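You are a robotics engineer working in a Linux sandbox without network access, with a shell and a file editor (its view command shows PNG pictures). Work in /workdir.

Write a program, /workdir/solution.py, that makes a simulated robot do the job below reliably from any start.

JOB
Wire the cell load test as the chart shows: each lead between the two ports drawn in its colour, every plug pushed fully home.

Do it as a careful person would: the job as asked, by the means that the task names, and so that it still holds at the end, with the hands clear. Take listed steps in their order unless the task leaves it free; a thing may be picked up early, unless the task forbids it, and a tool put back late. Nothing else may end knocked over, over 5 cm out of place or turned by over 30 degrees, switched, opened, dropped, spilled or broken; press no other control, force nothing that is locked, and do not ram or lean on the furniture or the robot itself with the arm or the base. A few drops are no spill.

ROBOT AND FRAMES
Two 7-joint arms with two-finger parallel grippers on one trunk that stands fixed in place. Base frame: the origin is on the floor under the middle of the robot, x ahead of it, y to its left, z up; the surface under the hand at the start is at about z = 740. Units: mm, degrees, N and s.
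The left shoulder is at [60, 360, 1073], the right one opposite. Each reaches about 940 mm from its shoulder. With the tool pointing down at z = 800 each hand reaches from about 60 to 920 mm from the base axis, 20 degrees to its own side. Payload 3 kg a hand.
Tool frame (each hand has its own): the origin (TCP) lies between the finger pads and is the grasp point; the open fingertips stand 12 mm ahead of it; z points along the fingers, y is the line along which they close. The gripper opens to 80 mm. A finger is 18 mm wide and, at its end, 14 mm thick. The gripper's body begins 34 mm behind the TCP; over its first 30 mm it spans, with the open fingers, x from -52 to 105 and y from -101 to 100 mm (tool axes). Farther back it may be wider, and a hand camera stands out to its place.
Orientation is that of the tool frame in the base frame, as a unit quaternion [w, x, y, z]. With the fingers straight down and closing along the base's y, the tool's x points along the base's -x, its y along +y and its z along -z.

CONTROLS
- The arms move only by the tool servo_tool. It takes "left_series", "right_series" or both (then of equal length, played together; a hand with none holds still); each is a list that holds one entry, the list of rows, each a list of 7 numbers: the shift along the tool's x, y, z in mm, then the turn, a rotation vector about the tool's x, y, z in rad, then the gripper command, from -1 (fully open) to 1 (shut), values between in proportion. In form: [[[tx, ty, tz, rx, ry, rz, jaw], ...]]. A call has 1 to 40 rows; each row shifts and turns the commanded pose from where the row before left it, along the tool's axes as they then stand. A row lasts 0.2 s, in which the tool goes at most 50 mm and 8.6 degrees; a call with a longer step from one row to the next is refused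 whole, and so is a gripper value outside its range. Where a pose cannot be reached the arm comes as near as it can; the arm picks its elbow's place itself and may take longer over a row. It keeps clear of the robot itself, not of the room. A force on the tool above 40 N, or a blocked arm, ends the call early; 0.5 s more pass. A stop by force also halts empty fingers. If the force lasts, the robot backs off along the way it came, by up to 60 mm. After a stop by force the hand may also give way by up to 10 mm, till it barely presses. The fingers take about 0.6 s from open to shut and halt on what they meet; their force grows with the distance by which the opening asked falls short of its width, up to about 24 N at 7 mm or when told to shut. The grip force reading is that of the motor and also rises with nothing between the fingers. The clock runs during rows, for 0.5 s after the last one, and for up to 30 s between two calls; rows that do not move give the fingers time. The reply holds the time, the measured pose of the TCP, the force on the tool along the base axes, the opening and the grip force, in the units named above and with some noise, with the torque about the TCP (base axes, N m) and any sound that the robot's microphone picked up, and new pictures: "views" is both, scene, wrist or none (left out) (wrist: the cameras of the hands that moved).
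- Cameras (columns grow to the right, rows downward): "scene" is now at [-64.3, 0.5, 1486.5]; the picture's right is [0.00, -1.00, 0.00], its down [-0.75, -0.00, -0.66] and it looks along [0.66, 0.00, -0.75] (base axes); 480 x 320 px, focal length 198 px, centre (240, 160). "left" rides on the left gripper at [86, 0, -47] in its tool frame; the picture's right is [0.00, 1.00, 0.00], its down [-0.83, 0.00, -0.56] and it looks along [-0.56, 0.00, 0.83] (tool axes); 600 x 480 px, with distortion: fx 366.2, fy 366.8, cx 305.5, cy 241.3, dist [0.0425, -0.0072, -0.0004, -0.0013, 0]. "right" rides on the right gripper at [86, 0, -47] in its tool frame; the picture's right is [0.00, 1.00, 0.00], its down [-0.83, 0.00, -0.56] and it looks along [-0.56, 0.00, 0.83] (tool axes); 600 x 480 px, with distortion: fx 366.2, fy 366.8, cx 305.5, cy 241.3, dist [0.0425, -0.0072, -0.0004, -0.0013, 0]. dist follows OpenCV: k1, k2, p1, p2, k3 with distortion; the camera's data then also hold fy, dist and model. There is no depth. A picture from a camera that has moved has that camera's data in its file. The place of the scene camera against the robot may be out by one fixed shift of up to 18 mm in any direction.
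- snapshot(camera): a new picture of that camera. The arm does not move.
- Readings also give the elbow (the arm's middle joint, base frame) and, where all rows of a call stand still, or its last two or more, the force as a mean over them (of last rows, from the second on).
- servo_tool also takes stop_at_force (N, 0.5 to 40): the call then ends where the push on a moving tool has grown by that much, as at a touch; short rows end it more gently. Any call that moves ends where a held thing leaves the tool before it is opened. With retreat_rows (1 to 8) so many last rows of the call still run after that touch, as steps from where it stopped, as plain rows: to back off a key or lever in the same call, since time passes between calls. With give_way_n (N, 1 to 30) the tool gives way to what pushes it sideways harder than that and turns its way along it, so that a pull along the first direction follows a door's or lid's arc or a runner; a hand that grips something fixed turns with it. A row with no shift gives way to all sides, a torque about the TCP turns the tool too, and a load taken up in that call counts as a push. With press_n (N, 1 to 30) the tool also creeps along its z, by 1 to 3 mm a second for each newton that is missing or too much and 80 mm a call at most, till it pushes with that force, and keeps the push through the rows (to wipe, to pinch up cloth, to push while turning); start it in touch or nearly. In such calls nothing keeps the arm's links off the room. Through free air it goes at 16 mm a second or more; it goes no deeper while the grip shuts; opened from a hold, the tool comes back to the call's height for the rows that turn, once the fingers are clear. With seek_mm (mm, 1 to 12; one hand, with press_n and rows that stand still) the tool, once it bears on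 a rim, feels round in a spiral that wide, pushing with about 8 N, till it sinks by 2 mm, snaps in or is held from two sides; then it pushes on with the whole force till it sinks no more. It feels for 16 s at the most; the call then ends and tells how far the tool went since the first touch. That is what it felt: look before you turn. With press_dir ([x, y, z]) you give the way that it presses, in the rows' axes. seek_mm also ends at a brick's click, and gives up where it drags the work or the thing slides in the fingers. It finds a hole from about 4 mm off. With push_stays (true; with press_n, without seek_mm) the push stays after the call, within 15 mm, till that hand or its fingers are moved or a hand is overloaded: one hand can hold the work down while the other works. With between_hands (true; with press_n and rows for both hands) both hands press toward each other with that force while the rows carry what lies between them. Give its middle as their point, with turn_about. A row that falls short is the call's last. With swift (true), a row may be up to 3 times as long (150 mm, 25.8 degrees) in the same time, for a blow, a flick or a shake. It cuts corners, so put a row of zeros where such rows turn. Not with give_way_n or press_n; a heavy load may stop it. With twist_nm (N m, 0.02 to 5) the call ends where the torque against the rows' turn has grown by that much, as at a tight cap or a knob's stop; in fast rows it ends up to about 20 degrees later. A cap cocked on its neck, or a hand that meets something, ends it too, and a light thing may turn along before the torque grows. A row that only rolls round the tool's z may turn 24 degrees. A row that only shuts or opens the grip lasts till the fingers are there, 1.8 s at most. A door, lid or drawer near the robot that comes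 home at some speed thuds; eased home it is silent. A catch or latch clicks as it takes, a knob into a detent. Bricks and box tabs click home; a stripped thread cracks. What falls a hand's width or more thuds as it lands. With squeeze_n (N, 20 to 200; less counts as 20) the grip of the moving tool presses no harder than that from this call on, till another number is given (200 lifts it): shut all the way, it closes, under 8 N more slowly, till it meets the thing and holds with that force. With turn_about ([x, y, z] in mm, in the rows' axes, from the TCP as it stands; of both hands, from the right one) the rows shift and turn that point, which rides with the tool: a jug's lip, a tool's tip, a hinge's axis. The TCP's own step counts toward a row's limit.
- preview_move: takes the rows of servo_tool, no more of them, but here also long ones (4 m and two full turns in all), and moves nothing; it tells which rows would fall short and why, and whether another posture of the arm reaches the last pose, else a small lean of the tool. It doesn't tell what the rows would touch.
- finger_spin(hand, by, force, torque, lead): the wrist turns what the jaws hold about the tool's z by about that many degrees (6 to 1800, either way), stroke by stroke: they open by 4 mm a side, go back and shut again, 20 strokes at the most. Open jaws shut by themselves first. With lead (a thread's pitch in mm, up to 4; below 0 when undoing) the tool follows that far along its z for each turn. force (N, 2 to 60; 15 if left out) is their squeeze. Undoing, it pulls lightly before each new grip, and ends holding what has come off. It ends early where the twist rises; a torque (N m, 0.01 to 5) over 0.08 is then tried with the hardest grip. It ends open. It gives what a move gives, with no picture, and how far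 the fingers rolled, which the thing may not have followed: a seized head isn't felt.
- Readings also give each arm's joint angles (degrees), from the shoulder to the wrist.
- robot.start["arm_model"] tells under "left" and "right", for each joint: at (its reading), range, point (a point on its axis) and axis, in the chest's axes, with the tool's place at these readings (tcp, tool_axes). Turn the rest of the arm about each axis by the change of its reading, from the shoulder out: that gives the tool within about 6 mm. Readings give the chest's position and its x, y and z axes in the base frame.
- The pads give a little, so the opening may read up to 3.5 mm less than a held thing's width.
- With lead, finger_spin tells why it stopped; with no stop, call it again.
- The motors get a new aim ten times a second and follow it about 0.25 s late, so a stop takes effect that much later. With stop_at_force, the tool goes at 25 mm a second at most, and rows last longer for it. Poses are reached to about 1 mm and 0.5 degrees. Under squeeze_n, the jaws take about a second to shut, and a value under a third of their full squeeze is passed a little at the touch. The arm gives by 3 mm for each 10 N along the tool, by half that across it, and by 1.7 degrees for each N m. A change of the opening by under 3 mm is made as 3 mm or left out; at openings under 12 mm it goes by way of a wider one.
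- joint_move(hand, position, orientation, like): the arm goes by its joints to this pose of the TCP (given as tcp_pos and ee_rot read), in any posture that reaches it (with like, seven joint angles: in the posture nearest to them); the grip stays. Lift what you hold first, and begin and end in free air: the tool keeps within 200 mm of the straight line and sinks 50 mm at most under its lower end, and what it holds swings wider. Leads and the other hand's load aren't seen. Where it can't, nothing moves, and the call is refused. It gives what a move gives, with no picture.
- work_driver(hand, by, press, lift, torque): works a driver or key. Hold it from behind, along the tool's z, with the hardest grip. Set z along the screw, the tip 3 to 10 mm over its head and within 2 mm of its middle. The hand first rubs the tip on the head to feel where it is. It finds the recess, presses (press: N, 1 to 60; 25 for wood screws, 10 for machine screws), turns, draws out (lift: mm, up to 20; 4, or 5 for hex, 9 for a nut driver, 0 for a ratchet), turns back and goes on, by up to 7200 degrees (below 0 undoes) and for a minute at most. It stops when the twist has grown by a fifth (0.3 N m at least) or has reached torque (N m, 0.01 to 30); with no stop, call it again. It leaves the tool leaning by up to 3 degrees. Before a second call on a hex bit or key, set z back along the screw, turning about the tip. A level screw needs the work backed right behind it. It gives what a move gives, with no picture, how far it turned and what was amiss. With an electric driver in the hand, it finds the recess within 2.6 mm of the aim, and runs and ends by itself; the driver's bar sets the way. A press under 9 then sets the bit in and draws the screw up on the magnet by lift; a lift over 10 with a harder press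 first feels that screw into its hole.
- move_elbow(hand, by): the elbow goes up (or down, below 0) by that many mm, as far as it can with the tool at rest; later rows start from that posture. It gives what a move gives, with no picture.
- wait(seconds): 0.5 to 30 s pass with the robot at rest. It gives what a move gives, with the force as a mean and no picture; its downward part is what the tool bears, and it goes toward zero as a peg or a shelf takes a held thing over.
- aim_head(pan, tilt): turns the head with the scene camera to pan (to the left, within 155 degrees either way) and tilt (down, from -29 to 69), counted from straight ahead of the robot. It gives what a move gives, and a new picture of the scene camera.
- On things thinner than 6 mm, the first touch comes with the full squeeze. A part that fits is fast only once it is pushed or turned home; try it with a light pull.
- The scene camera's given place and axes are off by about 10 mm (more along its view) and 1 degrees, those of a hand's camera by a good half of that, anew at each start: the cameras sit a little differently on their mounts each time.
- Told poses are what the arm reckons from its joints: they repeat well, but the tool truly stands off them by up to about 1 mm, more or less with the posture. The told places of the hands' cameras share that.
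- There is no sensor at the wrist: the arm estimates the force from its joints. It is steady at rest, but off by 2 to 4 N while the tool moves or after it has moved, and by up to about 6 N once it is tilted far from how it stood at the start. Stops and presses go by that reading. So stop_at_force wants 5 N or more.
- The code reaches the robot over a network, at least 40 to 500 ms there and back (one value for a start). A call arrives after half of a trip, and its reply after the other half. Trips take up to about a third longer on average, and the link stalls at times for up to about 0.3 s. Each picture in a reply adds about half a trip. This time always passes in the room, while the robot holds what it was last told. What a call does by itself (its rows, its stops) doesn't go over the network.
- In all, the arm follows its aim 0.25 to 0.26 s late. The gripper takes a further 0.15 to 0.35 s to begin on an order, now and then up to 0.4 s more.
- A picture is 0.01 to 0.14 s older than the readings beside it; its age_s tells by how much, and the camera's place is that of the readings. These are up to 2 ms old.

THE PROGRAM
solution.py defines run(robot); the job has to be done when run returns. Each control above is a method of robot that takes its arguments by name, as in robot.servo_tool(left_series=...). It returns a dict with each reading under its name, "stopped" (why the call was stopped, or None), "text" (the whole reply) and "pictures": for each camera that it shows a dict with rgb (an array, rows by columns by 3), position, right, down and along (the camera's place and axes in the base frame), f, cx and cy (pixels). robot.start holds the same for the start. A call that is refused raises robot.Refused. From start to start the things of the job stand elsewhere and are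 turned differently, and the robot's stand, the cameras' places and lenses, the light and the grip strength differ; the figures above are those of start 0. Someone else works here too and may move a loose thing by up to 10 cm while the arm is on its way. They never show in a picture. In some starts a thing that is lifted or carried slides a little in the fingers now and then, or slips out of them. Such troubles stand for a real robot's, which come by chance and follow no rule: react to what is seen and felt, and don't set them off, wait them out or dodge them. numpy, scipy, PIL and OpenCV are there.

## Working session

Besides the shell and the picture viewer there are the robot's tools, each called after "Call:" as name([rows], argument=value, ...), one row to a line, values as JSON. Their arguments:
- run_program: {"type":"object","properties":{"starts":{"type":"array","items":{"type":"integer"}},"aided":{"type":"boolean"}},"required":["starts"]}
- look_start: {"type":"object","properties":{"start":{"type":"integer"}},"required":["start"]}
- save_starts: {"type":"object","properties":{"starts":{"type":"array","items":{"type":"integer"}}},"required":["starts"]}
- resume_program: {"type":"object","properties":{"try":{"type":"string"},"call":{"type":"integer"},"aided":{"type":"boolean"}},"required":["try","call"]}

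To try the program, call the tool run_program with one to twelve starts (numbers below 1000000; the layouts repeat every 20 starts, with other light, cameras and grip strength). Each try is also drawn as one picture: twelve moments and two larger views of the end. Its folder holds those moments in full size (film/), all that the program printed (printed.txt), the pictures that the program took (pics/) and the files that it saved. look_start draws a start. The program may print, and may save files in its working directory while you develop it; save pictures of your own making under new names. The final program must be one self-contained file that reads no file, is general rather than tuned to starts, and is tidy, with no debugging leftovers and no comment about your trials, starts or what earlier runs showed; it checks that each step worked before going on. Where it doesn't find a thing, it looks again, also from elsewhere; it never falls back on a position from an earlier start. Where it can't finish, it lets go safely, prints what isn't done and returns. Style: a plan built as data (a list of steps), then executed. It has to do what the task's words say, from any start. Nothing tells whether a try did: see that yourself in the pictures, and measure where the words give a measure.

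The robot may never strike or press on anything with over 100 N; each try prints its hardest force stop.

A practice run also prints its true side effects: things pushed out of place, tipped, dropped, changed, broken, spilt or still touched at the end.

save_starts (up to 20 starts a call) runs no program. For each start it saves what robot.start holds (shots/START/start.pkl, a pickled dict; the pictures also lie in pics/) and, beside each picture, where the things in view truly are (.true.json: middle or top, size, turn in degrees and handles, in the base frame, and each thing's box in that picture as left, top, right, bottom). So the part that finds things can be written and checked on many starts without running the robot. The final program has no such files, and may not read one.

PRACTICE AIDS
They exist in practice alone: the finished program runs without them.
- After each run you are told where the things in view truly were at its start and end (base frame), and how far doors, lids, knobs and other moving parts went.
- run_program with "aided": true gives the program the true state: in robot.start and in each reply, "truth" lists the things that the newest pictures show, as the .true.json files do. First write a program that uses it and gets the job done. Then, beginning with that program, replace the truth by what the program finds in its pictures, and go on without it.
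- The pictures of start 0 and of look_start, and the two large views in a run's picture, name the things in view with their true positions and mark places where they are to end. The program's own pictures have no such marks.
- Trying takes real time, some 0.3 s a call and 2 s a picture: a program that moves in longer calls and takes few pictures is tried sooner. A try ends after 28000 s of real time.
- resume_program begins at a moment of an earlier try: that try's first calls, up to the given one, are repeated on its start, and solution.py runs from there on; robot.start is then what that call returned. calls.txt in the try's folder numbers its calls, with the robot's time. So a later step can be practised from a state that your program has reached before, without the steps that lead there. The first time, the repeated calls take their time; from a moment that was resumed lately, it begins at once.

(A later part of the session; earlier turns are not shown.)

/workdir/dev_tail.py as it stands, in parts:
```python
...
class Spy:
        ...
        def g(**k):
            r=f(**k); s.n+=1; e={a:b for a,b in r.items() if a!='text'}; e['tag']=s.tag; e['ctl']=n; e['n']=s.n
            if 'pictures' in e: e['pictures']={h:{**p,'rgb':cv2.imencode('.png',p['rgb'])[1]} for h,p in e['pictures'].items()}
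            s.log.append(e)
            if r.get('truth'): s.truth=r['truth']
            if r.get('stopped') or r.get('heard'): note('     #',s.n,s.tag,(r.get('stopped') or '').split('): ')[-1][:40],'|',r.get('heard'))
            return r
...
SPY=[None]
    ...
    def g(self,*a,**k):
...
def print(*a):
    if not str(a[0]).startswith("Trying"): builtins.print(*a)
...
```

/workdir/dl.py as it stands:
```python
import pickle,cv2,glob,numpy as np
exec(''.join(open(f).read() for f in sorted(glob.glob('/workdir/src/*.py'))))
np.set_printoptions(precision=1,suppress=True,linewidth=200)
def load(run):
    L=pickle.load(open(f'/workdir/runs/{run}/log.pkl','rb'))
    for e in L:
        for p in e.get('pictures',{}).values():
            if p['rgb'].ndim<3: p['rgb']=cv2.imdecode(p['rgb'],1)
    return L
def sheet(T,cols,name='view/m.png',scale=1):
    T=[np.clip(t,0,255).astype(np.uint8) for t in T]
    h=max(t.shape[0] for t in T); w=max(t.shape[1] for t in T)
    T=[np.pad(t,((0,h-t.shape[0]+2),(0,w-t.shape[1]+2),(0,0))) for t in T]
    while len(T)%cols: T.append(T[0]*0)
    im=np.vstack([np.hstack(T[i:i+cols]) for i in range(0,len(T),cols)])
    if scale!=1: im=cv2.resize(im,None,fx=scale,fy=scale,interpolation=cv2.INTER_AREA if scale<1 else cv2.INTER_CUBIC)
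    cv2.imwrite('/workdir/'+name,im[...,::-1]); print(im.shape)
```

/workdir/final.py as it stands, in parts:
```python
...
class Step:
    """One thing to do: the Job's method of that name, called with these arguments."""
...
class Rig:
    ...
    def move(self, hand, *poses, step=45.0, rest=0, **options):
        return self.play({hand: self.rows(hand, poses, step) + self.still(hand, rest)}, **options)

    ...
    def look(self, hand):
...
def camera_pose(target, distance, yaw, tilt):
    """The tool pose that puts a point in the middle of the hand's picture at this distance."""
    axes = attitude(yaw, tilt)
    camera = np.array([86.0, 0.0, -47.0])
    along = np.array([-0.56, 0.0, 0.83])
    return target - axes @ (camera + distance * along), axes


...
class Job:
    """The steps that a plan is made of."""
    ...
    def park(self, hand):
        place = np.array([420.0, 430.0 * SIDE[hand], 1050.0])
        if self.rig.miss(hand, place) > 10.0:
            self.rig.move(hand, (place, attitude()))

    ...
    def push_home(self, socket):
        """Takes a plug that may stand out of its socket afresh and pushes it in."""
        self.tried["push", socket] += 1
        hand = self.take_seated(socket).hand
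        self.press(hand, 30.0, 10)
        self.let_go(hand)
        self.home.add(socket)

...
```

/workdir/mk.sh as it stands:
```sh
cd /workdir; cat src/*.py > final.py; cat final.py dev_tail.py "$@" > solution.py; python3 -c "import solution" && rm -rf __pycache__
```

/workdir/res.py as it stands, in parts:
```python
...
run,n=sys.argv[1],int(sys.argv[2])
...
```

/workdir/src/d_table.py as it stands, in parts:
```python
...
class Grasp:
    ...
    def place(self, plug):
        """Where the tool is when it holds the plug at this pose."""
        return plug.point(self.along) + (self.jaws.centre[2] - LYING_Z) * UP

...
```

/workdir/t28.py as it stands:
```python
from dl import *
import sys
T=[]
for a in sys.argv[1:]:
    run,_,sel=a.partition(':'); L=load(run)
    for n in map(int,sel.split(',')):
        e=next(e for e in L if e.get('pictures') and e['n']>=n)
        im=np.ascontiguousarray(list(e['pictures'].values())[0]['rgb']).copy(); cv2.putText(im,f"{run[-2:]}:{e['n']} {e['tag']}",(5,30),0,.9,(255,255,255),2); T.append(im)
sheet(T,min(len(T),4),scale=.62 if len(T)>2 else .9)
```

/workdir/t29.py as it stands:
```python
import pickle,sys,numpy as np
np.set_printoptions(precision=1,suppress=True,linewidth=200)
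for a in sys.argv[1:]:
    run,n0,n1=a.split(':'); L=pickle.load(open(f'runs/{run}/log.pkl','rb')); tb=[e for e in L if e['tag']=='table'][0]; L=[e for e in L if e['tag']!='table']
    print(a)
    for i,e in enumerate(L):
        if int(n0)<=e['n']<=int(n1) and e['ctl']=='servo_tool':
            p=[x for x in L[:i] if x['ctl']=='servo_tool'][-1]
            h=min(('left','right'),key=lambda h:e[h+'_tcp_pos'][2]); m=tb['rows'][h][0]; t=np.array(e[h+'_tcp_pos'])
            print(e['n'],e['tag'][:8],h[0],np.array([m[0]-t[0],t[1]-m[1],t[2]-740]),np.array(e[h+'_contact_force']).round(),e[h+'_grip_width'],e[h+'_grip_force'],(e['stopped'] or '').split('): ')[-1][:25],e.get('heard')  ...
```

Call:
run_program(starts=[100,101,105,106,112,113,114,117,119,134])

```text
start 100: the program ran to its end; ended at 695 s after 256 calls; force stops 0; side effects: none; picture: runs/032_start100/film.png
truly, at the start (base frame, mm): yellow test lead middle [491.0, -36.0, 743.0]; yellow test plug middle [598.0, 27.0, 746.0], turned -72.0 degrees; yellow test plug middle [614.0, -23.0, 746.0], turned -72.0 degrees; blue test lead middle [412.0, -198.0, 743.0]; blue test plug middle [530.0, -154.0, 746.0], turned -84.0 degrees; blue test plug middle [532.0, -207.0, 746.0], turned -76.0 degrees; red test lead middle [526.0, 98.0, 743.0]; red test plug middle [644.0, 133.0, 746.0], turned -86.0 degrees; red test plug middle [648.0, 81.0, 746.0], turned -86.0 degrees; green test lead middle [479.0, 206.0, 743.0]; green test plug middle [585.0, 269.0, 746.0], turned -71.0 degrees; green test plug middle [602.0, 219.0, 746.0], turned -71.0 degrees; black test lead middle [488.0, -167.0, 743.0]; black test plug middle [596.0, -108.0, 746.0], turned -73.0 degrees; black test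 plug middle [611.0, -157.0, 746.0], turned -73.0 degrees; orange director element middle [537.0, -356.0, 753.0], turned -87.0 degrees
truly, at the end (base frame, mm): yellow test lead middle [603.0, 202.0, 753.0]; yellow test plug middle [718.0, 130.0, 766.0], turned -90.0 degrees; blue test lead middle [613.0, 144.0, 752.0]; blue test plug middle [718.0, 90.0, 766.0], turned -90.0 degrees; red test lead middle [601.0, -9.0, 752.0]; red test plug middle [718.0, 50.0, 766.0], turned -90.0 degrees; red test plug middle [718.0, -66.0, 766.0], turned -90.0 degrees; green test lead middle [600.0, -143.0, 752.0]; green test plug middle [719.0, -106.0, 766.0], turned -90.0 degrees; green test plug middle [719.0, -182.0, 766.0], turned -90.0 degrees; black test lead middle [615.0, -105.0, 753.0]; black test plug middle [718.0, 10.0, 766.0], turned -90.0 degrees; black test plug middle [719.0, -222.0, 766.0], turned -90.0 degrees; green director element middle [537.0, -417.0, 753.0], turned -94.0 degrees; black dipole element middle [537.0, -478.0, 757.0], turned -88.0 degrees; orange director element middle [537.0, -356.0, 753.0], turned -87.0 degrees
All ten plugs are home as the chart shows.

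start 101: the program ran to its end; ended at 727 s after 257 calls; force stops 0; side effects: none; picture: runs/032_start101/film.png
truly, at the start (base frame, mm): yellow test lead middle [578.0, -130.0, 743.0]; yellow test plug middle [687.0, -71.0, 746.0], turned -74.0 degrees; yellow test plug middle [701.0, -121.0, 746.0], turned -74.0 degrees; blue test lead middle [424.0, -229.0, 739.0]; blue test plug middle [544.0, -201.0, 746.0], turned -89.0 degrees; blue test plug middle [545.0, -253.0, 746.0], turned -89.0 degrees; red test lead middle [583.0, 41.0, 744.0]; red test plug middle [705.0, 23.0, 746.0], turned -113.0 degrees; red test plug middle [685.0, -26.0, 746.0], turned -104.0 degrees; green test lead middle [574.0, 59.0, 744.0]; green test plug middle [674.0, 130.0, 746.0], turned -69.0 degrees; green test plug middle [695.0, 83.0, 746.0], turned -67.0 degrees; black test lead middle [614.0, -271.0, 743.0]; black test plug middle [729.0, -239.0, 746.0], turned -87.0 degrees; black test plug middle [731.0, -291.0, 746.0], turned -87.0 degrees; orange director element middle [587.0, -456.0, 753.0], turned -87.0 degrees
truly, at the end (base frame, mm): yellow test lead middle [651.0, 89.0, 752.0]; yellow test plug middle [768.0, 146.0, 766.0], turned -90.0 degrees; yellow test plug middle [768.0, 30.0, 766.0], turned -90.0 degrees; blue test lead middle [651.0, 51.0, 753.0]; blue test plug middle [768.0, 106.0, 766.0], turned -90.0 degrees; blue test plug middle [768.0, -10.0, 766.0], turned -91.0 degrees; red test lead middle [651.0, -107.0, 752.0]; red test plug middle [768.0, -50.0, 766.0], turned -90.0 degrees; red test plug middle [768.0, -166.0, 766.0], turned -90.0 degrees; green test lead middle [650.0, -245.0, 752.0]; green test plug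 middle [768.0, -206.0, 766.0], turned -90.0 degrees; green test plug middle [768.0, -282.0, 766.0], turned -90.0 degrees; black test lead middle [666.0, -203.0, 751.0]; black test plug middle [768.0, -90.0, 766.0], turned -90.0 degrees; black test plug middle [768.0, -322.0, 766.0], turned -90.0 degrees; orange director element middle [587.0, -456.0, 753.0], turned -87.0 degrees
All ten plugs are home as the chart shows.

start 105: the program ran to its end; ended at 773 s after 278 calls; force stops 0; side effects: none; picture: runs/032_start105/film.png
truly, at the start (base frame, mm): yellow test lead middle [425.0, -103.0, 743.0]; yellow test plug middle [525.0, -30.0, 746.0], turned -67.0 degrees; yellow test plug middle [546.0, -78.0, 746.0], turned -66.0 degrees; blue test lead middle [450.0, -259.0, 743.0]; blue test plug middle [572.0, -246.0, 746.0], turned -96.0 degrees; blue test plug middle [567.0, -298.0, 746.0], turned -96.0 degrees; red test lead middle [496.0, -45.0, 743.0]; red test plug middle [615.0, -7.0, 746.0], turned -83.0 degrees; red test plug middle [617.0, -60.0, 746.0], turned -84.0 degrees; green test lead middle [468.0, 147.0, 743.0]; green test plug middle [586.0, 180.0, 746.0], turned -87.0 degrees; green test plug middle [589.0, 128.0, 746.0], turned -87.0 degrees; black test lead middle [488.0, -210.0, 743.0]; black test plug middle [581.0, -130.0, 746.0], turned -61.0 degrees; black test plug middle [606.0, -176.0, 746.0], turned -61.0 degrees; orange director element middle [487.0, -406.0, 753.0], turned -87.0 degrees
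truly, at the end (base frame, mm): yellow test lead middle [553.0, 149.0, 755.0]; yellow test plug middle [668.0, 196.0, 766.0], turned -90.0 degrees; yellow test plug middle [668.0, 80.0, 766.0], turned -90.0 degrees; blue test lead middle [563.0, 86.0, 753.0]; blue test plug middle [668.0, 40.0, 766.0], turned -90.0 degrees; blue test plug middle [668.0, 156.0, 766.0], turned -90.0 degrees; red test lead middle [551.0, -60.0, 751.0]; red test plug middle [668.0, 0.0, 766.0], turned -90.0 degrees; red test plug middle [669.0, -116.0, 766.0], turned -90.0 degrees; green test lead middle [563.0, -152.0, 754.0]; green test plug middle [668.0, -156.0, 766.0], turned -90.0 degrees; green test plug middle [669.0, -232.0, 766.0], turned -90.0 degrees; black test lead middle [566.0, -155.0, 752.0]; black test plug middle [669.0, -40.0, 766.0], turned -90.0 degrees; black test plug middle [669.0, -272.0, 766.0], turned -90.0 degrees; orange director element middle [487.0, -406.0, 753.0], turned -87.0 degrees
All ten plugs are home as the chart shows.

start 106: the program ran to its end; ended at 763 s after 277 calls; force stops 1, the hardest at 40 N; side effects: none; picture: runs/032_start106/film.png
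truly, at the start (base frame, mm): yellow test lead middle [460.0, -127.0, 743.0]; yellow test plug middle [582.0, -137.0, 746.0], turned -105.0 degrees; yellow test plug middle [569.0, -187.0, 746.0], turned -105.0 degrees; blue test lead middle [466.0, -406.0, 743.0]; blue test plug middle [577.0, -353.0, 746.0], turned -77.0 degrees; blue test plug middle [589.0, -404.0, 746.0], turned -77.0 degrees; red test lead middle [496.0, -94.0, 743.0]; red test plug middle [600.0, -30.0, 746.0], turned -72.0 degrees; red test plug middle [619.0, -79.0, 746.0], turned -71.0 degrees; green test lead middle [477.0, 35.0, 743.0]; green test plug middle [593.0, 76.0, 746.0], turned -82.0 degrees; green test plug middle [600.0, 25.0, 746.0], turned -82.0 degrees; black test lead middle [418.0, -202.0, 743.0]; black test plug middle [537.0, -235.0, 746.0], turned -118.0 degrees; black test plug middle [512.0, -281.0, 746.0], turned -118.0 degrees; orange director element middle [487.0, -506.0, 753.0], turned -87.0 degrees
truly, at the end (base frame, mm): yellow test lead middle [577.0, 0.0, 754.0]; yellow test plug middle [668.0, 96.0, 766.0], turned -89.0 degrees; yellow test plug middle [668.0, -20.0, 766.0], turned -90.0 degrees; blue test lead middle [562.0, -2.0, 755.0]; blue test plug middle [668.0, -60.0, 766.0], turned -90.0 degrees; blue test plug middle [668.0, 56.0, 766.0], turned -90.0 degrees; red test lead middle [585.0, -124.0, 762.0]; red test plug middle [668.0, -100.0, 766.0], turned -91.0 degrees; red test plug middle [669.0, -216.0, 766.0], turned 90.0 degrees; green test lead middle [550.0, -294.0, 751.0]; green test plug middle [669.0, -256.0, 766.0], turned -90.0 degrees; green test plug middle [669.0, -332.0, 766.0], turned -90.0 degrees; black test lead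 middle [566.0, -254.0, 750.0]; black test plug middle [668.0, -140.0, 766.0], turned -89.0 degrees; black test plug middle [669.0, -372.0, 766.0], turned -90.0 degrees; orange director element middle [487.0, -506.0, 753.0], turned -87.0 degrees
All ten plugs are home as the chart shows.

start 112: the program ran to its end; ended at 779 s after 269 calls; force stops 0; side effects: none; picture: runs/032_start112/film.png
truly, at the start (base frame, mm): yellow test lead middle [482.0, -126.0, 743.0]; yellow test plug middle [605.0, -112.0, 746.0], turned -96.0 degrees; yellow test plug middle [600.0, -164.0, 746.0], turned -96.0 degrees; blue test lead middle [469.0, -304.0, 743.0]; blue test plug middle [586.0, -341.0, 746.0], turned -120.0 degrees; blue test plug middle [560.0, -386.0, 746.0], turned -120.0 degrees; red test lead middle [547.0, -45.0, 743.0]; red test plug middle [669.0, -28.0, 746.0], turned -94.0 degrees; red test plug middle [665.0, -80.0, 746.0], turned -94.0 degrees; green test lead middle [444.0, -4.0, 743.0]; green test plug middle [567.0, 8.0, 746.0], turned -97.0 degrees; green test plug middle [561.0, -44.0, 746.0], turned -97.0 degrees; black test lead middle [495.0, -221.0, 743.0]; black test plug middle [618.0, -213.0, 746.0], turned -99.0 degrees; black test plug middle [611.0, -265.0, 746.0], turned -99.0 degrees; orange director element middle [537.0, -506.0, 753.0], turned -87.0 degrees
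truly, at the end (base frame, mm): yellow test lead middle [602.0, 43.0, 750.0]; yellow test plug middle [718.0, 96.0, 766.0], turned -90.0 degrees; yellow test plug middle [718.0, -20.0, 766.0], turned -90.0 degrees; blue test lead middle [612.0, -6.0, 752.0]; blue test plug middle [717.0, -60.0, 766.0], turned -90.0 degrees; blue test plug middle [718.0, 56.0, 766.0], turned -90.0 degrees; red test lead middle [601.0, -160.0, 753.0]; red test plug middle [719.0, -100.0, 766.0], turned -90.0 degrees; red test plug middle [719.0, -216.0, 766.0], turned -90.0 degrees; green test lead middle [600.0, -296.0, 752.0]; green test plug middle [719.0, -256.0, 766.0], turned -90.0 degrees; green test plug middle [719.0, -332.0, 766.0], turned -90.0 degrees; black test lead middle [616.0, -255.0, 752.0]; black test plug middle [719.0, -140.0, 766.0], turned -90.0 degrees; black test plug middle [719.0, -372.0, 766.0], turned -90.0 degrees; orange director element middle [537.0, -506.0, 753.0], turned -87.0 degrees
All ten plugs are home as the chart shows.

start 113: the program ran to its end; ended at 750 s after 260 calls; force stops 0; side effects: none; picture: runs/032_start113/film.png
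truly, at the start (base frame, mm): yellow test lead middle [497.0, -71.0, 743.0]; yellow test plug middle [618.0, -46.0, 746.0], turned -91.0 degrees; yellow test plug middle [618.0, -98.0, 746.0], turned -91.0 degrees; blue test lead middle [408.0, -305.0, 743.0]; blue test plug middle [511.0, -238.0, 746.0], turned -69.0 degrees; blue test plug middle [529.0, -286.0, 746.0], turned -69.0 degrees; red test lead middle [491.0, 16.0, 743.0]; red test plug middle [602.0, 68.0, 746.0], turned -77.0 degrees; red test plug middle [614.0, 18.0, 746.0], turned -77.0 degrees; green test lead middle [408.0, 142.0, 743.0]; green test plug middle [519.0, 195.0, 746.0], turned -77.0 degrees; green test plug middle [531.0, 144.0, 746.0], turned -77.0 degrees; black test lead middle [503.0, -161.0, 743.0]; black test plug middle [626.0, -173.0, 746.0], turned -108.0 degrees; black test plug middle [610.0, -223.0, 746.0], turned -108.0 degrees; orange director element middle [487.0, -406.0, 753.0], turned -87.0 degrees
truly, at the end (base frame, mm): yellow test lead middle [551.0, 134.0, 751.0]; yellow test plug middle [668.0, 196.0, 766.0], turned -90.0 degrees; yellow test plug middle [668.0, 80.0, 766.0], turned -90.0 degrees; blue test lead middle [563.0, 94.0, 754.0]; blue test plug middle [668.0, 40.0, 766.0], turned -90.0 degrees; blue test plug middle [668.0, 156.0, 766.0], turned -90.0 degrees; red test lead middle [551.0, -59.0, 751.0]; red test plug middle [668.0, 0.0, 766.0], turned -90.0 degrees; red test plug middle [668.0, -116.0, 766.0], turned -90.0 degrees; green test lead middle [550.0, -193.0, 752.0]; green test plug middle [669.0, -156.0, 766.0], turned -90.0 degrees; green test plug middle [668.0, -232.0, 766.0], turned -90.0 degrees; black test lead middle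 [565.0, -156.0, 752.0]; black test plug middle [668.0, -40.0, 766.0], turned -90.0 degrees; black test plug middle [668.0, -272.0, 766.0], turned -90.0 degrees; orange director element middle [487.0, -406.0, 753.0], turned -87.0 degrees
All ten plugs are home as the chart shows.

start 114: the program ran to its end; ended at 744 s after 257 calls; force stops 0; side effects: none; picture: runs/032_start114/film.png
truly, at the start (base frame, mm): yellow test lead middle [443.0, -113.0, 743.0]; yellow test plug middle [543.0, -42.0, 746.0], turned -67.0 degrees; yellow test plug middle [564.0, -89.0, 746.0], turned -67.0 degrees; blue test lead middle [430.0, -314.0, 743.0]; blue test plug middle [542.0, -262.0, 746.0], turned -77.0 degrees; blue test plug middle [553.0, -312.0, 746.0], turned -77.0 degrees; red test lead middle [441.0, 85.0, 743.0]; red test plug middle [560.0, 56.0, 746.0], turned -116.0 degrees; green test lead middle [426.0, 201.0, 743.0]; black test lead middle [494.0, -216.0, 743.0]; black test plug middle [617.0, -208.0, 746.0], turned -98.0 degrees; black test plug middle [610.0, -259.0, 746.0], turned -98.0 degrees; dipole lid middle [592.0, -405.0, 746.0], turned -82.0 degrees; orange director element middle [487.0, -406.0, 753.0], turned -87.0 degrees; green director element middle [487.0, -467.0, 753.0], turned -94.0 degrees; black dipole element middle [487.0, -528.0, 757.0], turned -88.0 degrees
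truly, at the end (base frame, mm): yellow test lead middle [553.0, 148.0, 752.0]; yellow test plug middle [668.0, 196.0, 766.0], turned -90.0 degrees; yellow test plug middle [668.0, 80.0, 766.0], turned -90.0 degrees; blue test lead middle [563.0, 97.0, 753.0]; blue test plug middle [668.0, 40.0, 766.0], turned -90.0 degrees; blue test plug middle [668.0, 156.0, 766.0], turned -90.0 degrees; red test lead middle [551.0, -59.0, 753.0]; red test plug middle [668.0, 0.0, 766.0], turned -90.0 degrees; red test plug middle [669.0, -116.0, 766.0], turned -90.0 degrees; green test lead middle [550.0, -194.0, 752.0]; green test plug middle [669.0, -156.0, 766.0], turned -90.0 degrees; green test plug middle [669.0, -232.0, 766.0], turned -90.0 degrees; black test lead middle [566.0, -156.0, 752.0]; black test plug middle [669.0, -40.0, 766.0], turned -90.0 degrees; black test plug middle [669.0, -272.0, 766.0], turned -90.0 degrees; orange director element middle [487.0, -406.0, 753.0], turned -87.0 degrees
All ten plugs are home as the chart shows.

start 117: the program ran to its end; ended at 814 s after 262 calls; force stops 0; side effects: none; picture: runs/032_start117/film.png
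truly, at the start (base frame, mm): yellow test lead middle [566.0, -125.0, 743.0]; yellow test plug middle [673.0, -64.0, 746.0], turned -73.0 degrees; yellow test plug middle [688.0, -114.0, 746.0], turned -73.0 degrees; blue test lead middle [601.0, -400.0, 743.0]; blue test plug middle [691.0, -320.0, 746.0], turned -55.0 degrees; blue test plug middle [721.0, -363.0, 746.0], turned -55.0 degrees; red test lead middle [584.0, -6.0, 743.0]; red test plug middle [698.0, 38.0, 746.0], turned -81.0 degrees; red test plug middle [707.0, -13.0, 746.0], turned -81.0 degrees; green test lead middle [472.0, 8.0, 743.0]; green test plug middle [585.0, 56.0, 746.0], turned -79.0 degrees; green test plug middle [596.0, 5.0, 746.0], turned -79.0 degrees; black test lead middle [570.0, -237.0, 743.0]; black test plug middle [691.0, -214.0, 746.0], turned -91.0 degrees; black test plug middle [689.0, -266.0, 746.0], turned -91.0 degrees; orange director element middle [587.0, -456.0, 753.0], turned -87.0 degrees
truly, at the end (base frame, mm): yellow test lead middle [651.0, 89.0, 752.0]; yellow test plug middle [768.0, 146.0, 766.0], turned -90.0 degrees; yellow test plug middle [768.0, 30.0, 766.0], turned -90.0 degrees; blue test lead middle [665.0, 41.0, 753.0]; blue test plug middle [768.0, -10.0, 766.0], turned -90.0 degrees; blue test plug middle [768.0, 106.0, 766.0], turned -90.0 degrees; red test lead middle [651.0, -109.0, 753.0]; red test plug middle [769.0, -50.0, 766.0], turned -90.0 degrees; red test plug middle [768.0, -166.0, 766.0], turned -90.0 degrees; green test lead middle [650.0, -246.0, 752.0]; green test plug middle [769.0, -206.0, 766.0], turned -90.0 degrees; green test plug middle [769.0, -282.0, 766.0], turned -90.0 degrees; black test lead middle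 [666.0, -203.0, 752.0]; black test plug middle [769.0, -90.0, 766.0], turned -90.0 degrees; black test plug middle [769.0, -322.0, 766.0], turned -90.0 degrees; orange director element middle [587.0, -456.0, 753.0], turned -87.0 degrees
All ten plugs are home as the chart shows.

start 119: the program ran to its end; ended at 888 s after 292 calls; force stops 0; side effects: none; picture: runs/032_start119/film.png
truly, at the start (base frame, mm): yellow test lead middle [520.0, -13.0, 743.0]; yellow test plug middle [636.0, -20.0, 746.0], turned -108.0 degrees; yellow test plug middle [635.0, -72.0, 746.0], turned -107.0 degrees; blue test lead middle [559.0, -330.0, 743.0]; blue test plug middle [648.0, -244.0, 746.0], turned -58.0 degrees; blue test plug middle [675.0, -288.0, 746.0], turned -58.0 degrees; red test lead middle [556.0, 45.0, 744.0]; red test plug middle [682.0, 72.0, 746.0], turned -88.0 degrees; red test plug middle [671.0, 21.0, 746.0], turned -91.0 degrees; green test lead middle [585.0, 154.0, 743.0]; green test plug middle [687.0, 223.0, 746.0], turned -68.0 degrees; green test plug middle [707.0, 175.0, 746.0], turned -68.0 degrees; black test lead middle [577.0, -90.0, 743.0]; black test plug middle [699.0, -118.0, 746.0], turned -121.0 degrees; black test plug middle [672.0, -163.0, 746.0], turned -121.0 degrees; orange director element middle [587.0, -406.0, 753.0], turned -87.0 degrees
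truly, at the end (base frame, mm): yellow test lead middle [684.0, 92.0, 763.0]; yellow test plug middle [768.0, 80.0, 766.0], turned 90.0 degrees; yellow test plug middle [768.0, 196.0, 766.0], turned -90.0 degrees; blue test lead middle [689.0, 118.0, 762.0]; blue test plug middle [768.0, 40.0, 766.0], turned 90.0 degrees; blue test plug middle [768.0, 156.0, 766.0], turned 90.0 degrees; red test lead middle [679.0, -24.0, 765.0]; red test plug middle [768.0, 0.0, 766.0], turned -101.0 degrees; red test plug middle [768.0, -116.0, 766.0], turned 90.0 degrees; green test lead middle [649.0, -191.0, 752.0]; green test plug middle [768.0, -156.0, 766.0], turned -90.0 degrees; green test plug middle [768.0, -232.0, 766.0], turned -90.0 degrees; black test lead middle [666.0, -158.0, 752.0]; black test plug middle [768.0, -40.0, 766.0], turned -90.0 degrees; black test plug middle [768.0, -272.0, 766.0], turned -90.0 degrees; orange director element middle [587.0, -406.0, 753.0], turned -87.0 degrees
All ten plugs are home as the chart shows.

start 134: the program ran to its end; ended at 675 s after 243 calls; force stops 0; side effects: none; picture: runs/032_start134/film.png
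truly, at the start (base frame, mm): yellow test lead middle [443.0, -113.0, 743.0]; yellow test plug middle [543.0, -42.0, 746.0], turned -67.0 degrees; yellow test plug middle [564.0, -89.0, 746.0], turned -67.0 degrees; blue test lead middle [430.0, -314.0, 743.0]; blue test plug middle [542.0, -262.0, 746.0], turned -77.0 degrees; blue test plug middle [553.0, -312.0, 746.0], turned -77.0 degrees; red test lead middle [441.0, 85.0, 743.0]; red test plug middle [560.0, 56.0, 746.0], turned -116.0 degrees; red test plug middle [538.0, 9.0, 746.0], turned -116.0 degrees; green test lead middle [426.0, 201.0, 743.0]; green test plug middle [545.0, 170.0, 746.0], turned -117.0 degrees; green test plug middle [521.0, 124.0, 746.0], turned -117.0 degrees; black test lead middle [494.0, -216.0, 743.0]; black test plug middle [617.0, -208.0, 746.0], turned -98.0 degrees; black test plug middle [610.0, -259.0, 746.0], turned -98.0 degrees; dipole lid middle [592.0, -405.0, 746.0], turned -82.0 degrees
truly, at the end (base frame, mm): yellow test lead middle [552.0, 148.0, 752.0]; yellow test plug middle [668.0, 196.0, 766.0], turned -90.0 degrees; yellow test plug middle [668.0, 80.0, 766.0], turned -90.0 degrees; blue test lead middle [563.0, 97.0, 754.0]; blue test plug middle [668.0, 40.0, 766.0], turned -90.0 degrees; blue test plug middle [668.0, 156.0, 766.0], turned -90.0 degrees; red test lead middle [551.0, -58.0, 753.0]; red test plug middle [668.0, 0.0, 766.0], turned -90.0 degrees; red test plug middle [669.0, -116.0, 766.0], turned -90.0 degrees; green test lead middle [550.0, -194.0, 752.0]; green test plug middle [668.0, -156.0, 766.0], turned -90.0 degrees; green test plug middle [669.0, -232.0, 766.0], turned -90.0 degrees; black test lead middle [566.0, -156.0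, 752.0]; black test plug middle [668.0, -40.0, 766.0], turned -90.0 degrees; black test plug middle [669.0, -272.0, 766.0], turned -90.0 degrees; orange director element middle [487.0, -406.0, 753.0], turned -87.0 degrees
All ten plugs are home as the chart shows.
```

```bash
cd /workdir && grep -n "passed its" runs/032_*/trace.txt; grep TROUBLE runs/032_*/trace.txt; echo; grep -B8 -A8 "passed its" runs/032_start106/trace.txt | cut -c1-140; echo ------; grep -A12 "plug_in blue" runs/032_start112/trace.txt | cut -c1-140; tail -25 runs/032_start112/trace.txt | cut -c1-140; ls runs/032_start112
```

```text
runs/032_start106/trace.txt:49:     # 131 pick_up the force on the tool passed its limit a | None
runs/032_start105/trace.txt:   TROUBLE the blue lead was held back
runs/032_start106/trace.txt:   TROUBLE the fingers did not close on the yellow plug alone
runs/032_start106/trace.txt:   TROUBLE something is in the way of the fingers
runs/032_start106/trace.txt:   TROUBLE something is in the way of the fingers
runs/032_start112/trace.txt:   TROUBLE something is in the way of the fingers
runs/032_start112/trace.txt:   TROUBLE something is in the way of the fingers
runs/032_start113/trace.txt:   TROUBLE the green lead was held back

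    press 30.0 True out 10.3
     # 111 let_go the force on the tool changed by as much | None
     # 113 let_go the force on the tool changed by as much | None
     # 115 let_go the force on the tool changed by as much | None
     # 117 let_go the force on the tool changed by as much | None
     # 119 let_go the force on the tool changed by as much | None
   plan pl-yel0 pl-yel2 pl-red6 pl-red4 pl-blu3 pl-blu1
[125 t=316] plug_in yellow(116,-46,-17) 0
     # 131 pick_up the force on the tool passed its limit a | None
   TROUBLE the fingers did not close on the yellow plug alone
   plan pl-yel0 pl-yel2 pl-red6 pl-red4 pl-blu3 pl-blu1
[137 t=342] plug_in yellow(112,-32,-12) 0
   TROUBLE something is in the way of the fingers
   plan pl-yel0 dr-yel pl-yel2 pl-red6 pl-red4 pl-blu3 pl-blu1
[148 t=366] plug_in yellow(101,4,-15) 0
    grasp r along -3.0 tilt 0.0  clutter 0.3  w10.8 
    carried (43,234,-0) True
------
[221 t=630] plug_in blue(143,-199,-28) 3
    grasp r along 2.0 tilt 0.0  clutter 0.3  w10.9 back66
    carried (42,78,0) True
     # 232 press it sank and bears again, or is held from | snap
    press 24.0 True out 9.7
    press 22.0 True out 9.7
   plan pl-blu1
[239 t=690] plug_in blue(164,-201,-85) 1
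    grasp r along -3.0 tilt 0.0  clutter 0.0  w10.9 
    carried (43,194,0) True
     # 249 press it sank and bears again, or is held from | snap
    press 24.0 True out 16.3
    press 22.0 True out 16.1
    stands_out 0 -0.4
    stands_out 1 -0.2
    stands_out 2 0.2
    stands_out 3 0.2
    stands_out 4 -0.2
    stands_out 5 -0.4
    stands_out 6 0.2
[221 t=630] plug_in blue(143,-199,-28) 3
    grasp r along 2.0 tilt 0.0  clutter 0.3  w10.9 back66
    carried (42,78,0) True
     # 232 press it sank and bears again, or is held from | snap
    press 24.0 True out 9.7
    press 22.0 True out 9.7
   plan pl-blu1
[239 t=690] plug_in blue(164,-201,-85) 1
    grasp r along -3.0 tilt 0.0  clutter 0.0  w10.9 
    carried (43,194,0) True
     # 249 press it sank and bears again, or is held from | snap
    press 24.0 True out 16.3
    press 22.0 True out 16.1
    stands_out 0 -0.4
    stands_out 1 -0.2
    stands_out 2 0.2
    stands_out 3 0.2
    stands_out 4 -0.2
    stands_out 5 -0.4
    stands_out 6 0.2
    stands_out 7 -0.0
    stands_out 8 -0.2
    stands_out 9 -0.4
   plan 
real 432
calls.txt
film
film.png
log.pkl
pics
printed.txt
solution.py
trace.txt
```

```bash
cd /workdir && cat res.py res_tail.py; python3 t29.py 032_start112:226:238 032_start106:103:136; sed -n 30,48p runs/032_start106/trace.txt | cut -c1-140; python3 t28.py 032_start106:101,123,124,128,135,136,140,146
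```

```text
import sys,pickle,os,numpy as np
run,n=sys.argv[1],int(sys.argv[2])
L=pickle.load(open(f'/workdir/runs/{run}/log.pkl','rb'))
e=[e for e in L if e['tag']=='table' and e['n']<=n][-1]
ls=lambda a:[float(x) for x in a]
open('res_tail.py','w').write(f'''
def restore(job):
    job.bench=Bench(np.array({ls(e['bench'][0])}),{e['bench'][1]})
    job.rows={{h:Bench(np.array(m),y) for h,(m,y) in { {h:(ls(m),y) for h,(m,y) in e['rows'].items()} }.items()}}
    job.rig.mount={{h:np.array(m) for h,m in { {h:ls(m) for h,m in e['mount'].items()} }.items()}}
    job.wiring=('yellow','blue','yellow','blue','red','black','red','green','green','black')
    job.plugged=set({sorted(e['plugged'])}); job.home=set(job.plugged)
Job.restore=restore
PLAN=[Step('restore'),Step('wire')]
''')
os.system('sh mk.sh res_tail.py '+' '.join(sys.argv[3:]))

def restore(job):
    job.bench=Bench(np.array([775.0171422511945, -138.3884564393713, 765.7764185227808]),0.018915670316119855)
    job.rows={h:Bench(np.array(m),y) for h,(m,y) in {'left': ([775.0171422511945, -138.3884564393713, 765.7764185227808], 0.018915670316119855), 'right': ([774.1052638147584, -137.54291435489722, 765.765730502779], -0.036338246498378586)}.items()}
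    job.rig.mount={h:np.array(m) for h,m in {'left': [-4.30975627525909, 0.9107519988397376, -20.004653043048723, 0.16617695029550208, -0.2615150501163764, -0.14117718124184325], 'right': [-4.2640129183354345, 1.8272937975060493, -4.591091962910795, -0.26315565014263437, 0.45434787705366514, 0.4701220951562658]}.items()}
    job.wiring=('yellow','blue','yellow','blue','red','black','red','green','green','black')
    job.plugged=set([0, 2, 4, 6]); job.home=set(job.plugged)
Job.restore=restore
PLAN=[Step('restore'),Step('wire')]
032_start112:226:238
226 reach_do r [ 140.3 -201.9   16.1] [ 1. -1.  1.] 17.0 0.1  
227 pick_up r [ 140.3 -201.9   16.3] [ 1. -1.  1.] 10.9 36.3  
228 pick_up r [ 199.3 -171.3   19.2] [-1. -2. -1.] 10.9 36.6  
229 carry r [39.5 76.4 47.6] [-0. -2. -0.] 10.9 35.9  
230 plug_in r [40.4 77.7 36.3] [-1. -1. -0.] 10.9 36.3  
231 plug_in r [15.4 78.  36.1] [-6. -3.  1.] 10.9 35.8  
232 press r [ 9.8 78.  36.3] [-4. -1. -1.] 10.9 36.1 it sank and bears again,  snap
233 press r [ 9.8 78.  36.3] [-24.  -5.   4.] 10.9 36.6  
234 let_go r [ 9.8 78.  36.4] [-3. -1. -2.] 20.7 0.0  
235 let_go r [  9.7  78.3 168.9] [-1.  0. -2.] 20.7 0.1  
236 survey r [ 163.  -134.9  276.8] [ 0.  0. -0.] 79.9 0.1  
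237 survey l [162.  135.  276.3] [-1.  1. -0.] 79.9 0.1  
032_start106:103:136
103 reach_do r [ 96.5 130.5  15.8] [ 2. -1. -0.] 17.5 0.0  
104 pick_up r [ 96.5 130.5  15.9] [ 2. -1. -0.] 11.0 35.0  
105 carry r [  40.3 -117.8   47.4] [ 1. -2.  1.] 11.0 35.1  
106 plug_in r [  40.7 -118.7   35.2] [ 3. -1. -1.] 11.0 34.6  
107 plug_in r [  29.4 -117.3   34.2] [ 1. -1. -1.] 11.0 35.0 the force on the tool cha 
108 press r [  16.9 -118.4   35.7] [-1. -1.  0.] 10.8 34.6 it sank and bears again,  
109 press r [  10.3 -118.3   34.7] [-28.  -3.   7.] 10.8 35.4  snap
110 let_go r [   9.8 -118.3   34.3] [-7. -2. -2.] 20.9 0.1  
111 let_go r [   9.5 -118.1   36.9] [-2. -2.  1.] 20.9 0.4 the force on the tool cha 
112 let_go r [   9.5 -118.1   36.9] [-6. -1.  1.] 20.7 0.1  
113 let_go r [   9.2 -117.9   39.7] [-3. -2. -1.] 20.7 0.0 the force on the tool cha 
114 let_go r [   9.2 -117.9   39.7] [-4. -2. -0.] 20.7 0.0  
115 let_go r [   8.6 -118.5   47. ] [-8. -2.  8.] 20.9 0.1 the force on the tool cha 
116 let_go r [   8.5 -118.5   46.7] [-8. -2.  8.] 20.9 0.1  
117 let_go r [   8.6 -118.2   50.2] [-6. -1.  2.] 20.7 0.0 the force on the tool cha 
118 let_go r [   8.6 -118.1   50.2] [-5. -2.  2.] 20.9 0.1  
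119 let_go r [   8.4 -118.5   52.3] [-4. -1.  3.] 20.7 0.0 the force on the tool cha 
120 let_go r [   8.4 -118.5   52.3] [-4. -1.  3.] 20.7 0.0  
121 let_go r [   6.8 -117.9  168.3] [ 2. -2. -2.] 20.9 0.1  
122 survey r [ 160.7 -135.4  276.9] [ 1. -2.  1.] 79.6 0.0  
123 survey l [163.3 135.2 276.4] [ 1. -2. -1.] 80.0 0.0  
126 pick_up r [ 160.5 -135.6  276.5] [ 1. -3. -1.] 79.6 0.1  
127 pick_up r [119.8 -45.3  79.4] [ 1. -1. -1.] 17.5 0.2  
129 reach_do r [123.3 -44.8  45.8] [ 1. -2. -0.] 17.5 0.1  
130 reach_do r [123.9 -44.1  17.3] [ 3. -1.  4.] 17.7 0.4  
131 pick_up r [125.1 -44.4  23.8] [-0. -2.  1.] 0.0 33.7 the force on the tool pas 
132 let_go r [124.9 -43.4  23.9] [-0. -1.  2.] 20.9 0.0  
133 let_go r [125.5 -43.5 169.4] [ 1. -2. -2.] 20.9 0.2  
134 survey r [ 162.1 -134.5  276.2] [ 2. -3. -2.] 79.8 0.1  
135 survey r [ 162.3 -135.   276.2] [ 2. -2. -2.] 79.8 0.0  
     # 91 press it sank and bears again, or is held from | snap
    press 24.0 True out 17.1
    press 22.0 True out 16.6
   plan pl-gre7 pl-yel0 pl-yel2 pl-red6 pl-red4 pl-blu3 pl-blu1
[98 t=243] plug_in green(97,126,78) 7
    grasp r along 2.0 tilt 0.0 roll-7 clutter 0.0  w11.0 
    carried (44,-118,-0) True
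     # 107 plug_in the force on the tool changed by as much | None
     # 108 press it sank and bears again, or is held from | None
    press 24.0 False out 16.9
     # 109 press  | snap
    press 30.0 True out 10.3
     # 111 let_go the force on the tool changed by as much | None
     # 113 let_go the force on the tool changed by as much | None
     # 115 let_go the force on the tool changed by as much | None
     # 117 let_go the force on the tool changed by as much | None
     # 119 let_go the force on the tool changed by as much | None
   plan pl-yel0 pl-yel2 pl-red6 pl-red4 pl-blu3 pl-blu1
[125 t=316] plug_in yellow(116,-46,-17) 0
(598, 1493, 3)
```

View /workdir/view/m.png

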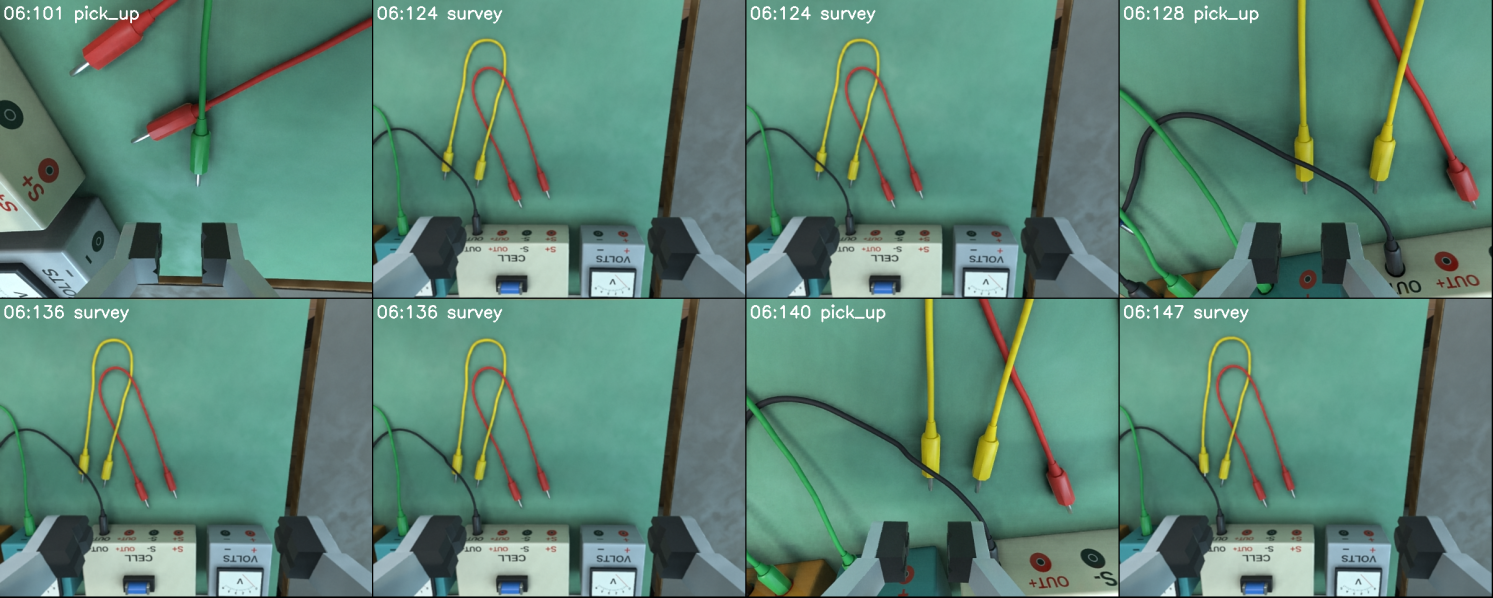

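```bash
cd /workdir && python3 - <<'E'
import glob,re,numpy as np
v=[]
for f in sorted(glob.glob('runs/0[23]*_start*/trace.txt')):
    for b in re.split(r'\n(?=\[)',open(f).read()):
        if 'plug_in' in b.split('\n')[0] and 'TROUBLE' not in b:
            o=re.findall(r'press \S+ (\w+) out (\S+)',b); g=re.search(r'along (\S+) tilt (\S+)',b)
            if o and g: v.append((float(o[-1][1]),float(g.group(1)),float(g.group(2)),f[5:17],b.split('\n')[0][:60],len(re.findall('let_go the force',b))))
v.sort()
for x in v[:36]: print(x)
print(len(v)); a=np.array([x[:2] for x in v])
for al in np.unique(a[:,1]): print(al,(a[:,1]==al).sum(),np.percentile(a[a[:,1]==al,0],[0,5,50,95,100]))
E
tail -8 runs/032_start112/calls.txt | cut -c1-120
cat > x5.py <<'E'

def probe(job):
    def show(tag):
        job.park('left'); job.rig.move('right', camera_pose(job.bench.place(20,78,766),260.0,0.0,0.0), rest=1); job.rig.look('right')
        builtins.print(tag,[(t['name'][:3],np.round(t['centre'],2).tolist()) for t in SPY[0].truth if 'test plug' in t['name']])
    show('before'); job.push_home(3); show('after')
Job.probe=probe
PLAN=[Step('restore'),Step('probe')]
E
python3 res.py 032_start112 256 x5.py
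```

```text
(9.5, -3.0, 0.0, '028_start71/', '[449 t=1460] plug_in black(223,-11,114) 9', 0)
(9.6, -3.0, 0.0, '028_start71/', '[131 t=406] plug_in red(204,75,-10) 6', 1)
(9.6, -2.0, 0.0, '021_start42/', '[298 t=886] plug_in green(280,45,158) 8', 4)
(9.7, -3.0, 0.0, '028_start71/', '[483 t=1620] plug_in green(198,136,72) 7', 1)
(9.7, -3.0, 0.0, '029_start71/', '[84 t=876] plug_in green(193,94,80) 7', 4)
(9.7, 2.0, 0.0, '032_start112', '[221 t=630] plug_in blue(143,-199,-28) 3', 0)
(9.8, -3.0, 0.0, '028_start71/', '[432 t=1383] plug_in black(235,-54,-165) 5', 0)
(9.8, 2.0, 0.0, '028_start71/', '[64 t=146] plug_in yellow(127,-42,-39) 2', 0)
(9.8, 2.0, 0.0, '032_start119', '[112 t=284] plug_in green(121,127,72) 7', 0)
(9.8, 3.0, 0.0, '020_start25/', '[275 t=763] plug_in green(97,152,105) 7', 3)
(10.0, 2.0, 0.0, '030_start84/', '[179 t=479] plug_in green(130,151,90) 7', 0)
(10.1, -3.0, 0.0, '029_start71/', '[110 t=967] plug_in blue(99,-248,-7) 3', 1)
(10.1, -3.0, 0.0, '031_start99/', '[64 t=139] plug_in black(110,-121,-34) 9', 4)
(10.2, -3.0, 0.0, '032_start114', '[196 t=558] plug_in blue(142,-225,13) 3', 7)
(10.2, 2.0, 0.0, '028_start79/', '[112 t=309] plug_in green(116,128,72) 7', 0)
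(10.2, 2.0, 0.0, '030_start87/', '[64 t=124] plug_in green(105,130,84) 7', 2)
(10.3, -3.0, 0.0, '031_start91/', '[174 t=534] plug_in black(309,22,-129) 5', 1)
(10.3, -2.0, 12.0, '021_start41/', '[180 t=478] plug_in red(49,132,40) 4', 4)
(10.3, 2.0, 0.0, '032_start106', '[98 t=243] plug_in green(97,126,78) 7', 5)
(10.4, -3.0, 0.0, '032_start117', '[150 t=458] plug_in red(76,73,9) 6', 1)
(10.5, -3.0, 0.0, '025_start63/', '[243 t=735] plug_in yellow(202,-183,-81) 0', 0)
(10.5, -3.0, 0.0, '025_start63/', '[64 t=126] plug_in black(60,-61,-10) 5', 1)
(10.7, 3.0, 12.0, '021_start46/', '[73 t=172] plug_in green(98,124,78) 7', 2)
(10.8, -2.0, 12.0, '020_start32/', '[313 t=921] plug_in red(28,-70,-18) 6', 3)
(10.8, 2.0, 0.0, '028_start78/', '[98 t=241] plug_in green(134,134,81) 7', 1)
(10.8, 2.0, 0.0, '031_start99/', '[121 t=343] plug_in green(113,131,73) 7', 0)
(10.9, 2.0, 0.0, '023_start58/', '[113 t=242] plug_in green(134,134,81) 7', 3)
(11.1, -3.0, 0.0, '030_start82/', '[211 t=599] plug_in blue(221,-72,2) 1', 1)
(11.1, 2.0, 0.0, '032_start105', '[149 t=383] plug_in blue(71,-247,-61) 3', 0)
(11.4, -3.0, 0.0, '028_start70/', '[241 t=661] plug_in green(129,149,92) 7', 3)
(11.4, 2.0, 0.0, '026_start65/', '[4 t=414] plug_in blue(72,-247,-61) 3', 2)
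(11.5, -3.0, 0.0, '025_start69/', '[105 t=272] plug_in black(141,-131,-45) 9', 4)
(11.6, -3.0, 0.0, '023_start58/', '[362 t=988] plug_in blue(113,-225,-75) 1', 2)
(11.6, -3.0, 0.0, '031_start91/', '[267 t=884] plug_in green(56,75,54) 7', 0)
(11.6, -3.0, 0.0, '031_start91/', '[78 t=194] plug_in yellow(121,179,33) 2', 0)
(11.6, -3.0, 0.0, '032_start100', '[132 t=328] plug_in black(104,-173,-53) 9', 0)
794
-10.0 11 [19.9  20.15 22.5  24.35 24.7 ]
-7.0 6 [19.9  20.2  21.65 22.4  22.5 ]
-6.0 5 [18.6  18.74 19.4  20.72 20.9 ]
-3.0 595 [ 9.5 12.9 16.2 18.  20.7]
-2.0 160 [ 9.6  12.6  15.3  17.01 21.7 ]
2.0 14 [ 9.7    9.765 10.55  13.295 14.4  ]
3.0 3 [ 9.8   9.89 10.7  12.14 12.3 ]
262 771.9 s snapshot
263 773.2 s servo_tool
264 773.4 s snapshot
265 775.0 s servo_tool
266 775.2 s snapshot
267 776.9 s servo_tool
268 777.0 s snapshot
269 779.4 s servo_tool
```

Call:
resume_program(try="runs/032_start112", call=256, aided=true)

```text
start 112: the program ran to its end; ended at 786 s after 13 calls; force stops 0; side effects: none; picture: runs/033_start112/film.png
truly, at the start (base frame, mm): yellow test lead middle [482.0, -126.0, 743.0]; yellow test plug middle [605.0, -112.0, 746.0], turned -96.0 degrees; yellow test plug middle [600.0, -164.0, 746.0], turned -96.0 degrees; blue test lead middle [469.0, -304.0, 743.0]; blue test plug middle [586.0, -341.0, 746.0], turned -120.0 degrees; blue test plug middle [560.0, -386.0, 746.0], turned -120.0 degrees; red test lead middle [547.0, -45.0, 743.0]; red test plug middle [669.0, -28.0, 746.0], turned -94.0 degrees; red test plug middle [665.0, -80.0, 746.0], turned -94.0 degrees; green test lead middle [444.0, -4.0, 743.0]; green test plug middle [567.0, 8.0, 746.0], turned -97.0 degrees; green test plug middle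 [561.0, -44.0, 746.0], turned -97.0 degrees; black test lead middle [495.0, -221.0, 743.0]; black test plug middle [618.0, -213.0, 746.0], turned -99.0 degrees; black test plug middle [611.0, -265.0, 746.0], turned -99.0 degrees; orange director element middle [537.0, -506.0, 753.0], turned -87.0 degrees
truly, at the end (base frame, mm): yellow test lead middle [602.0, 43.0, 750.0]; blue test lead middle [613.0, -6.0, 752.0]; blue test plug middle [718.0, -60.0, 766.0], turned -90.0 degrees; red test lead middle [601.0, -160.0, 753.0]; red test plug middle [719.0, -100.0, 766.0], turned -90.0 degrees; red test plug middle [719.0, -216.0, 766.0], turned -90.0 degrees; green test lead middle [600.0, -296.0, 752.0]; green test plug middle [719.0, -256.0, 766.0], turned -90.0 degrees; green test plug middle [719.0, -332.0, 766.0], turned -90.0 degrees; black test lead middle [616.0, -255.0, 752.0]; black test plug middle [719.0, -140.0, 766.0], turned -90.0 degrees; black test plug middle [719.0, -372.0, 766.0], turned -90.0 degrees; orange director element middle [537.0, -506.0, 753.0], turned -87.0 degrees; green director element middle [537.0, -567.0, 753.0], turned -94.0 degrees; black dipole element middle [537.0, -628.0, 757.0], turned -88.0 degrees; dipole lid middle [642.0, -505.0, 746.0], turned -82.0 degrees
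before [('yel', [718.0, 96.0, 766.0]), ('yel', [718.0, -20.0, 766.0]), ('blu', [717.0, -60.0, 766.0]), ('blu', [718.0, 56.0, 766.0]), ('red', [719.0, -100.0, 766.0]), ('red', [719.0, -216.0, 766.0]), ('gre', [719.0, -256.0, 766.0]), ('gre', [719.0, -332.0, 766.0]), ('bla', [719.0, -140.0, 766.0])]
after [('yel', [718.0, 96.0, 766.0]), ('yel', [718.0, -20.0, 766.0]), ('blu', [718.0, -60.0, 766.0]), ('blu', [718.0, 56.0, 766.0]), ('red', [719.0, -100.0, 766.0]), ('red', [719.0, -216.0, 766.0]), ('gre', [719.0, -256.0, 766.0]), ('gre', [719.0, -332.0, 766.0]), ('bla', [719.0, -140.0, 766.0])]
All ten plugs are home as the chart shows.
```

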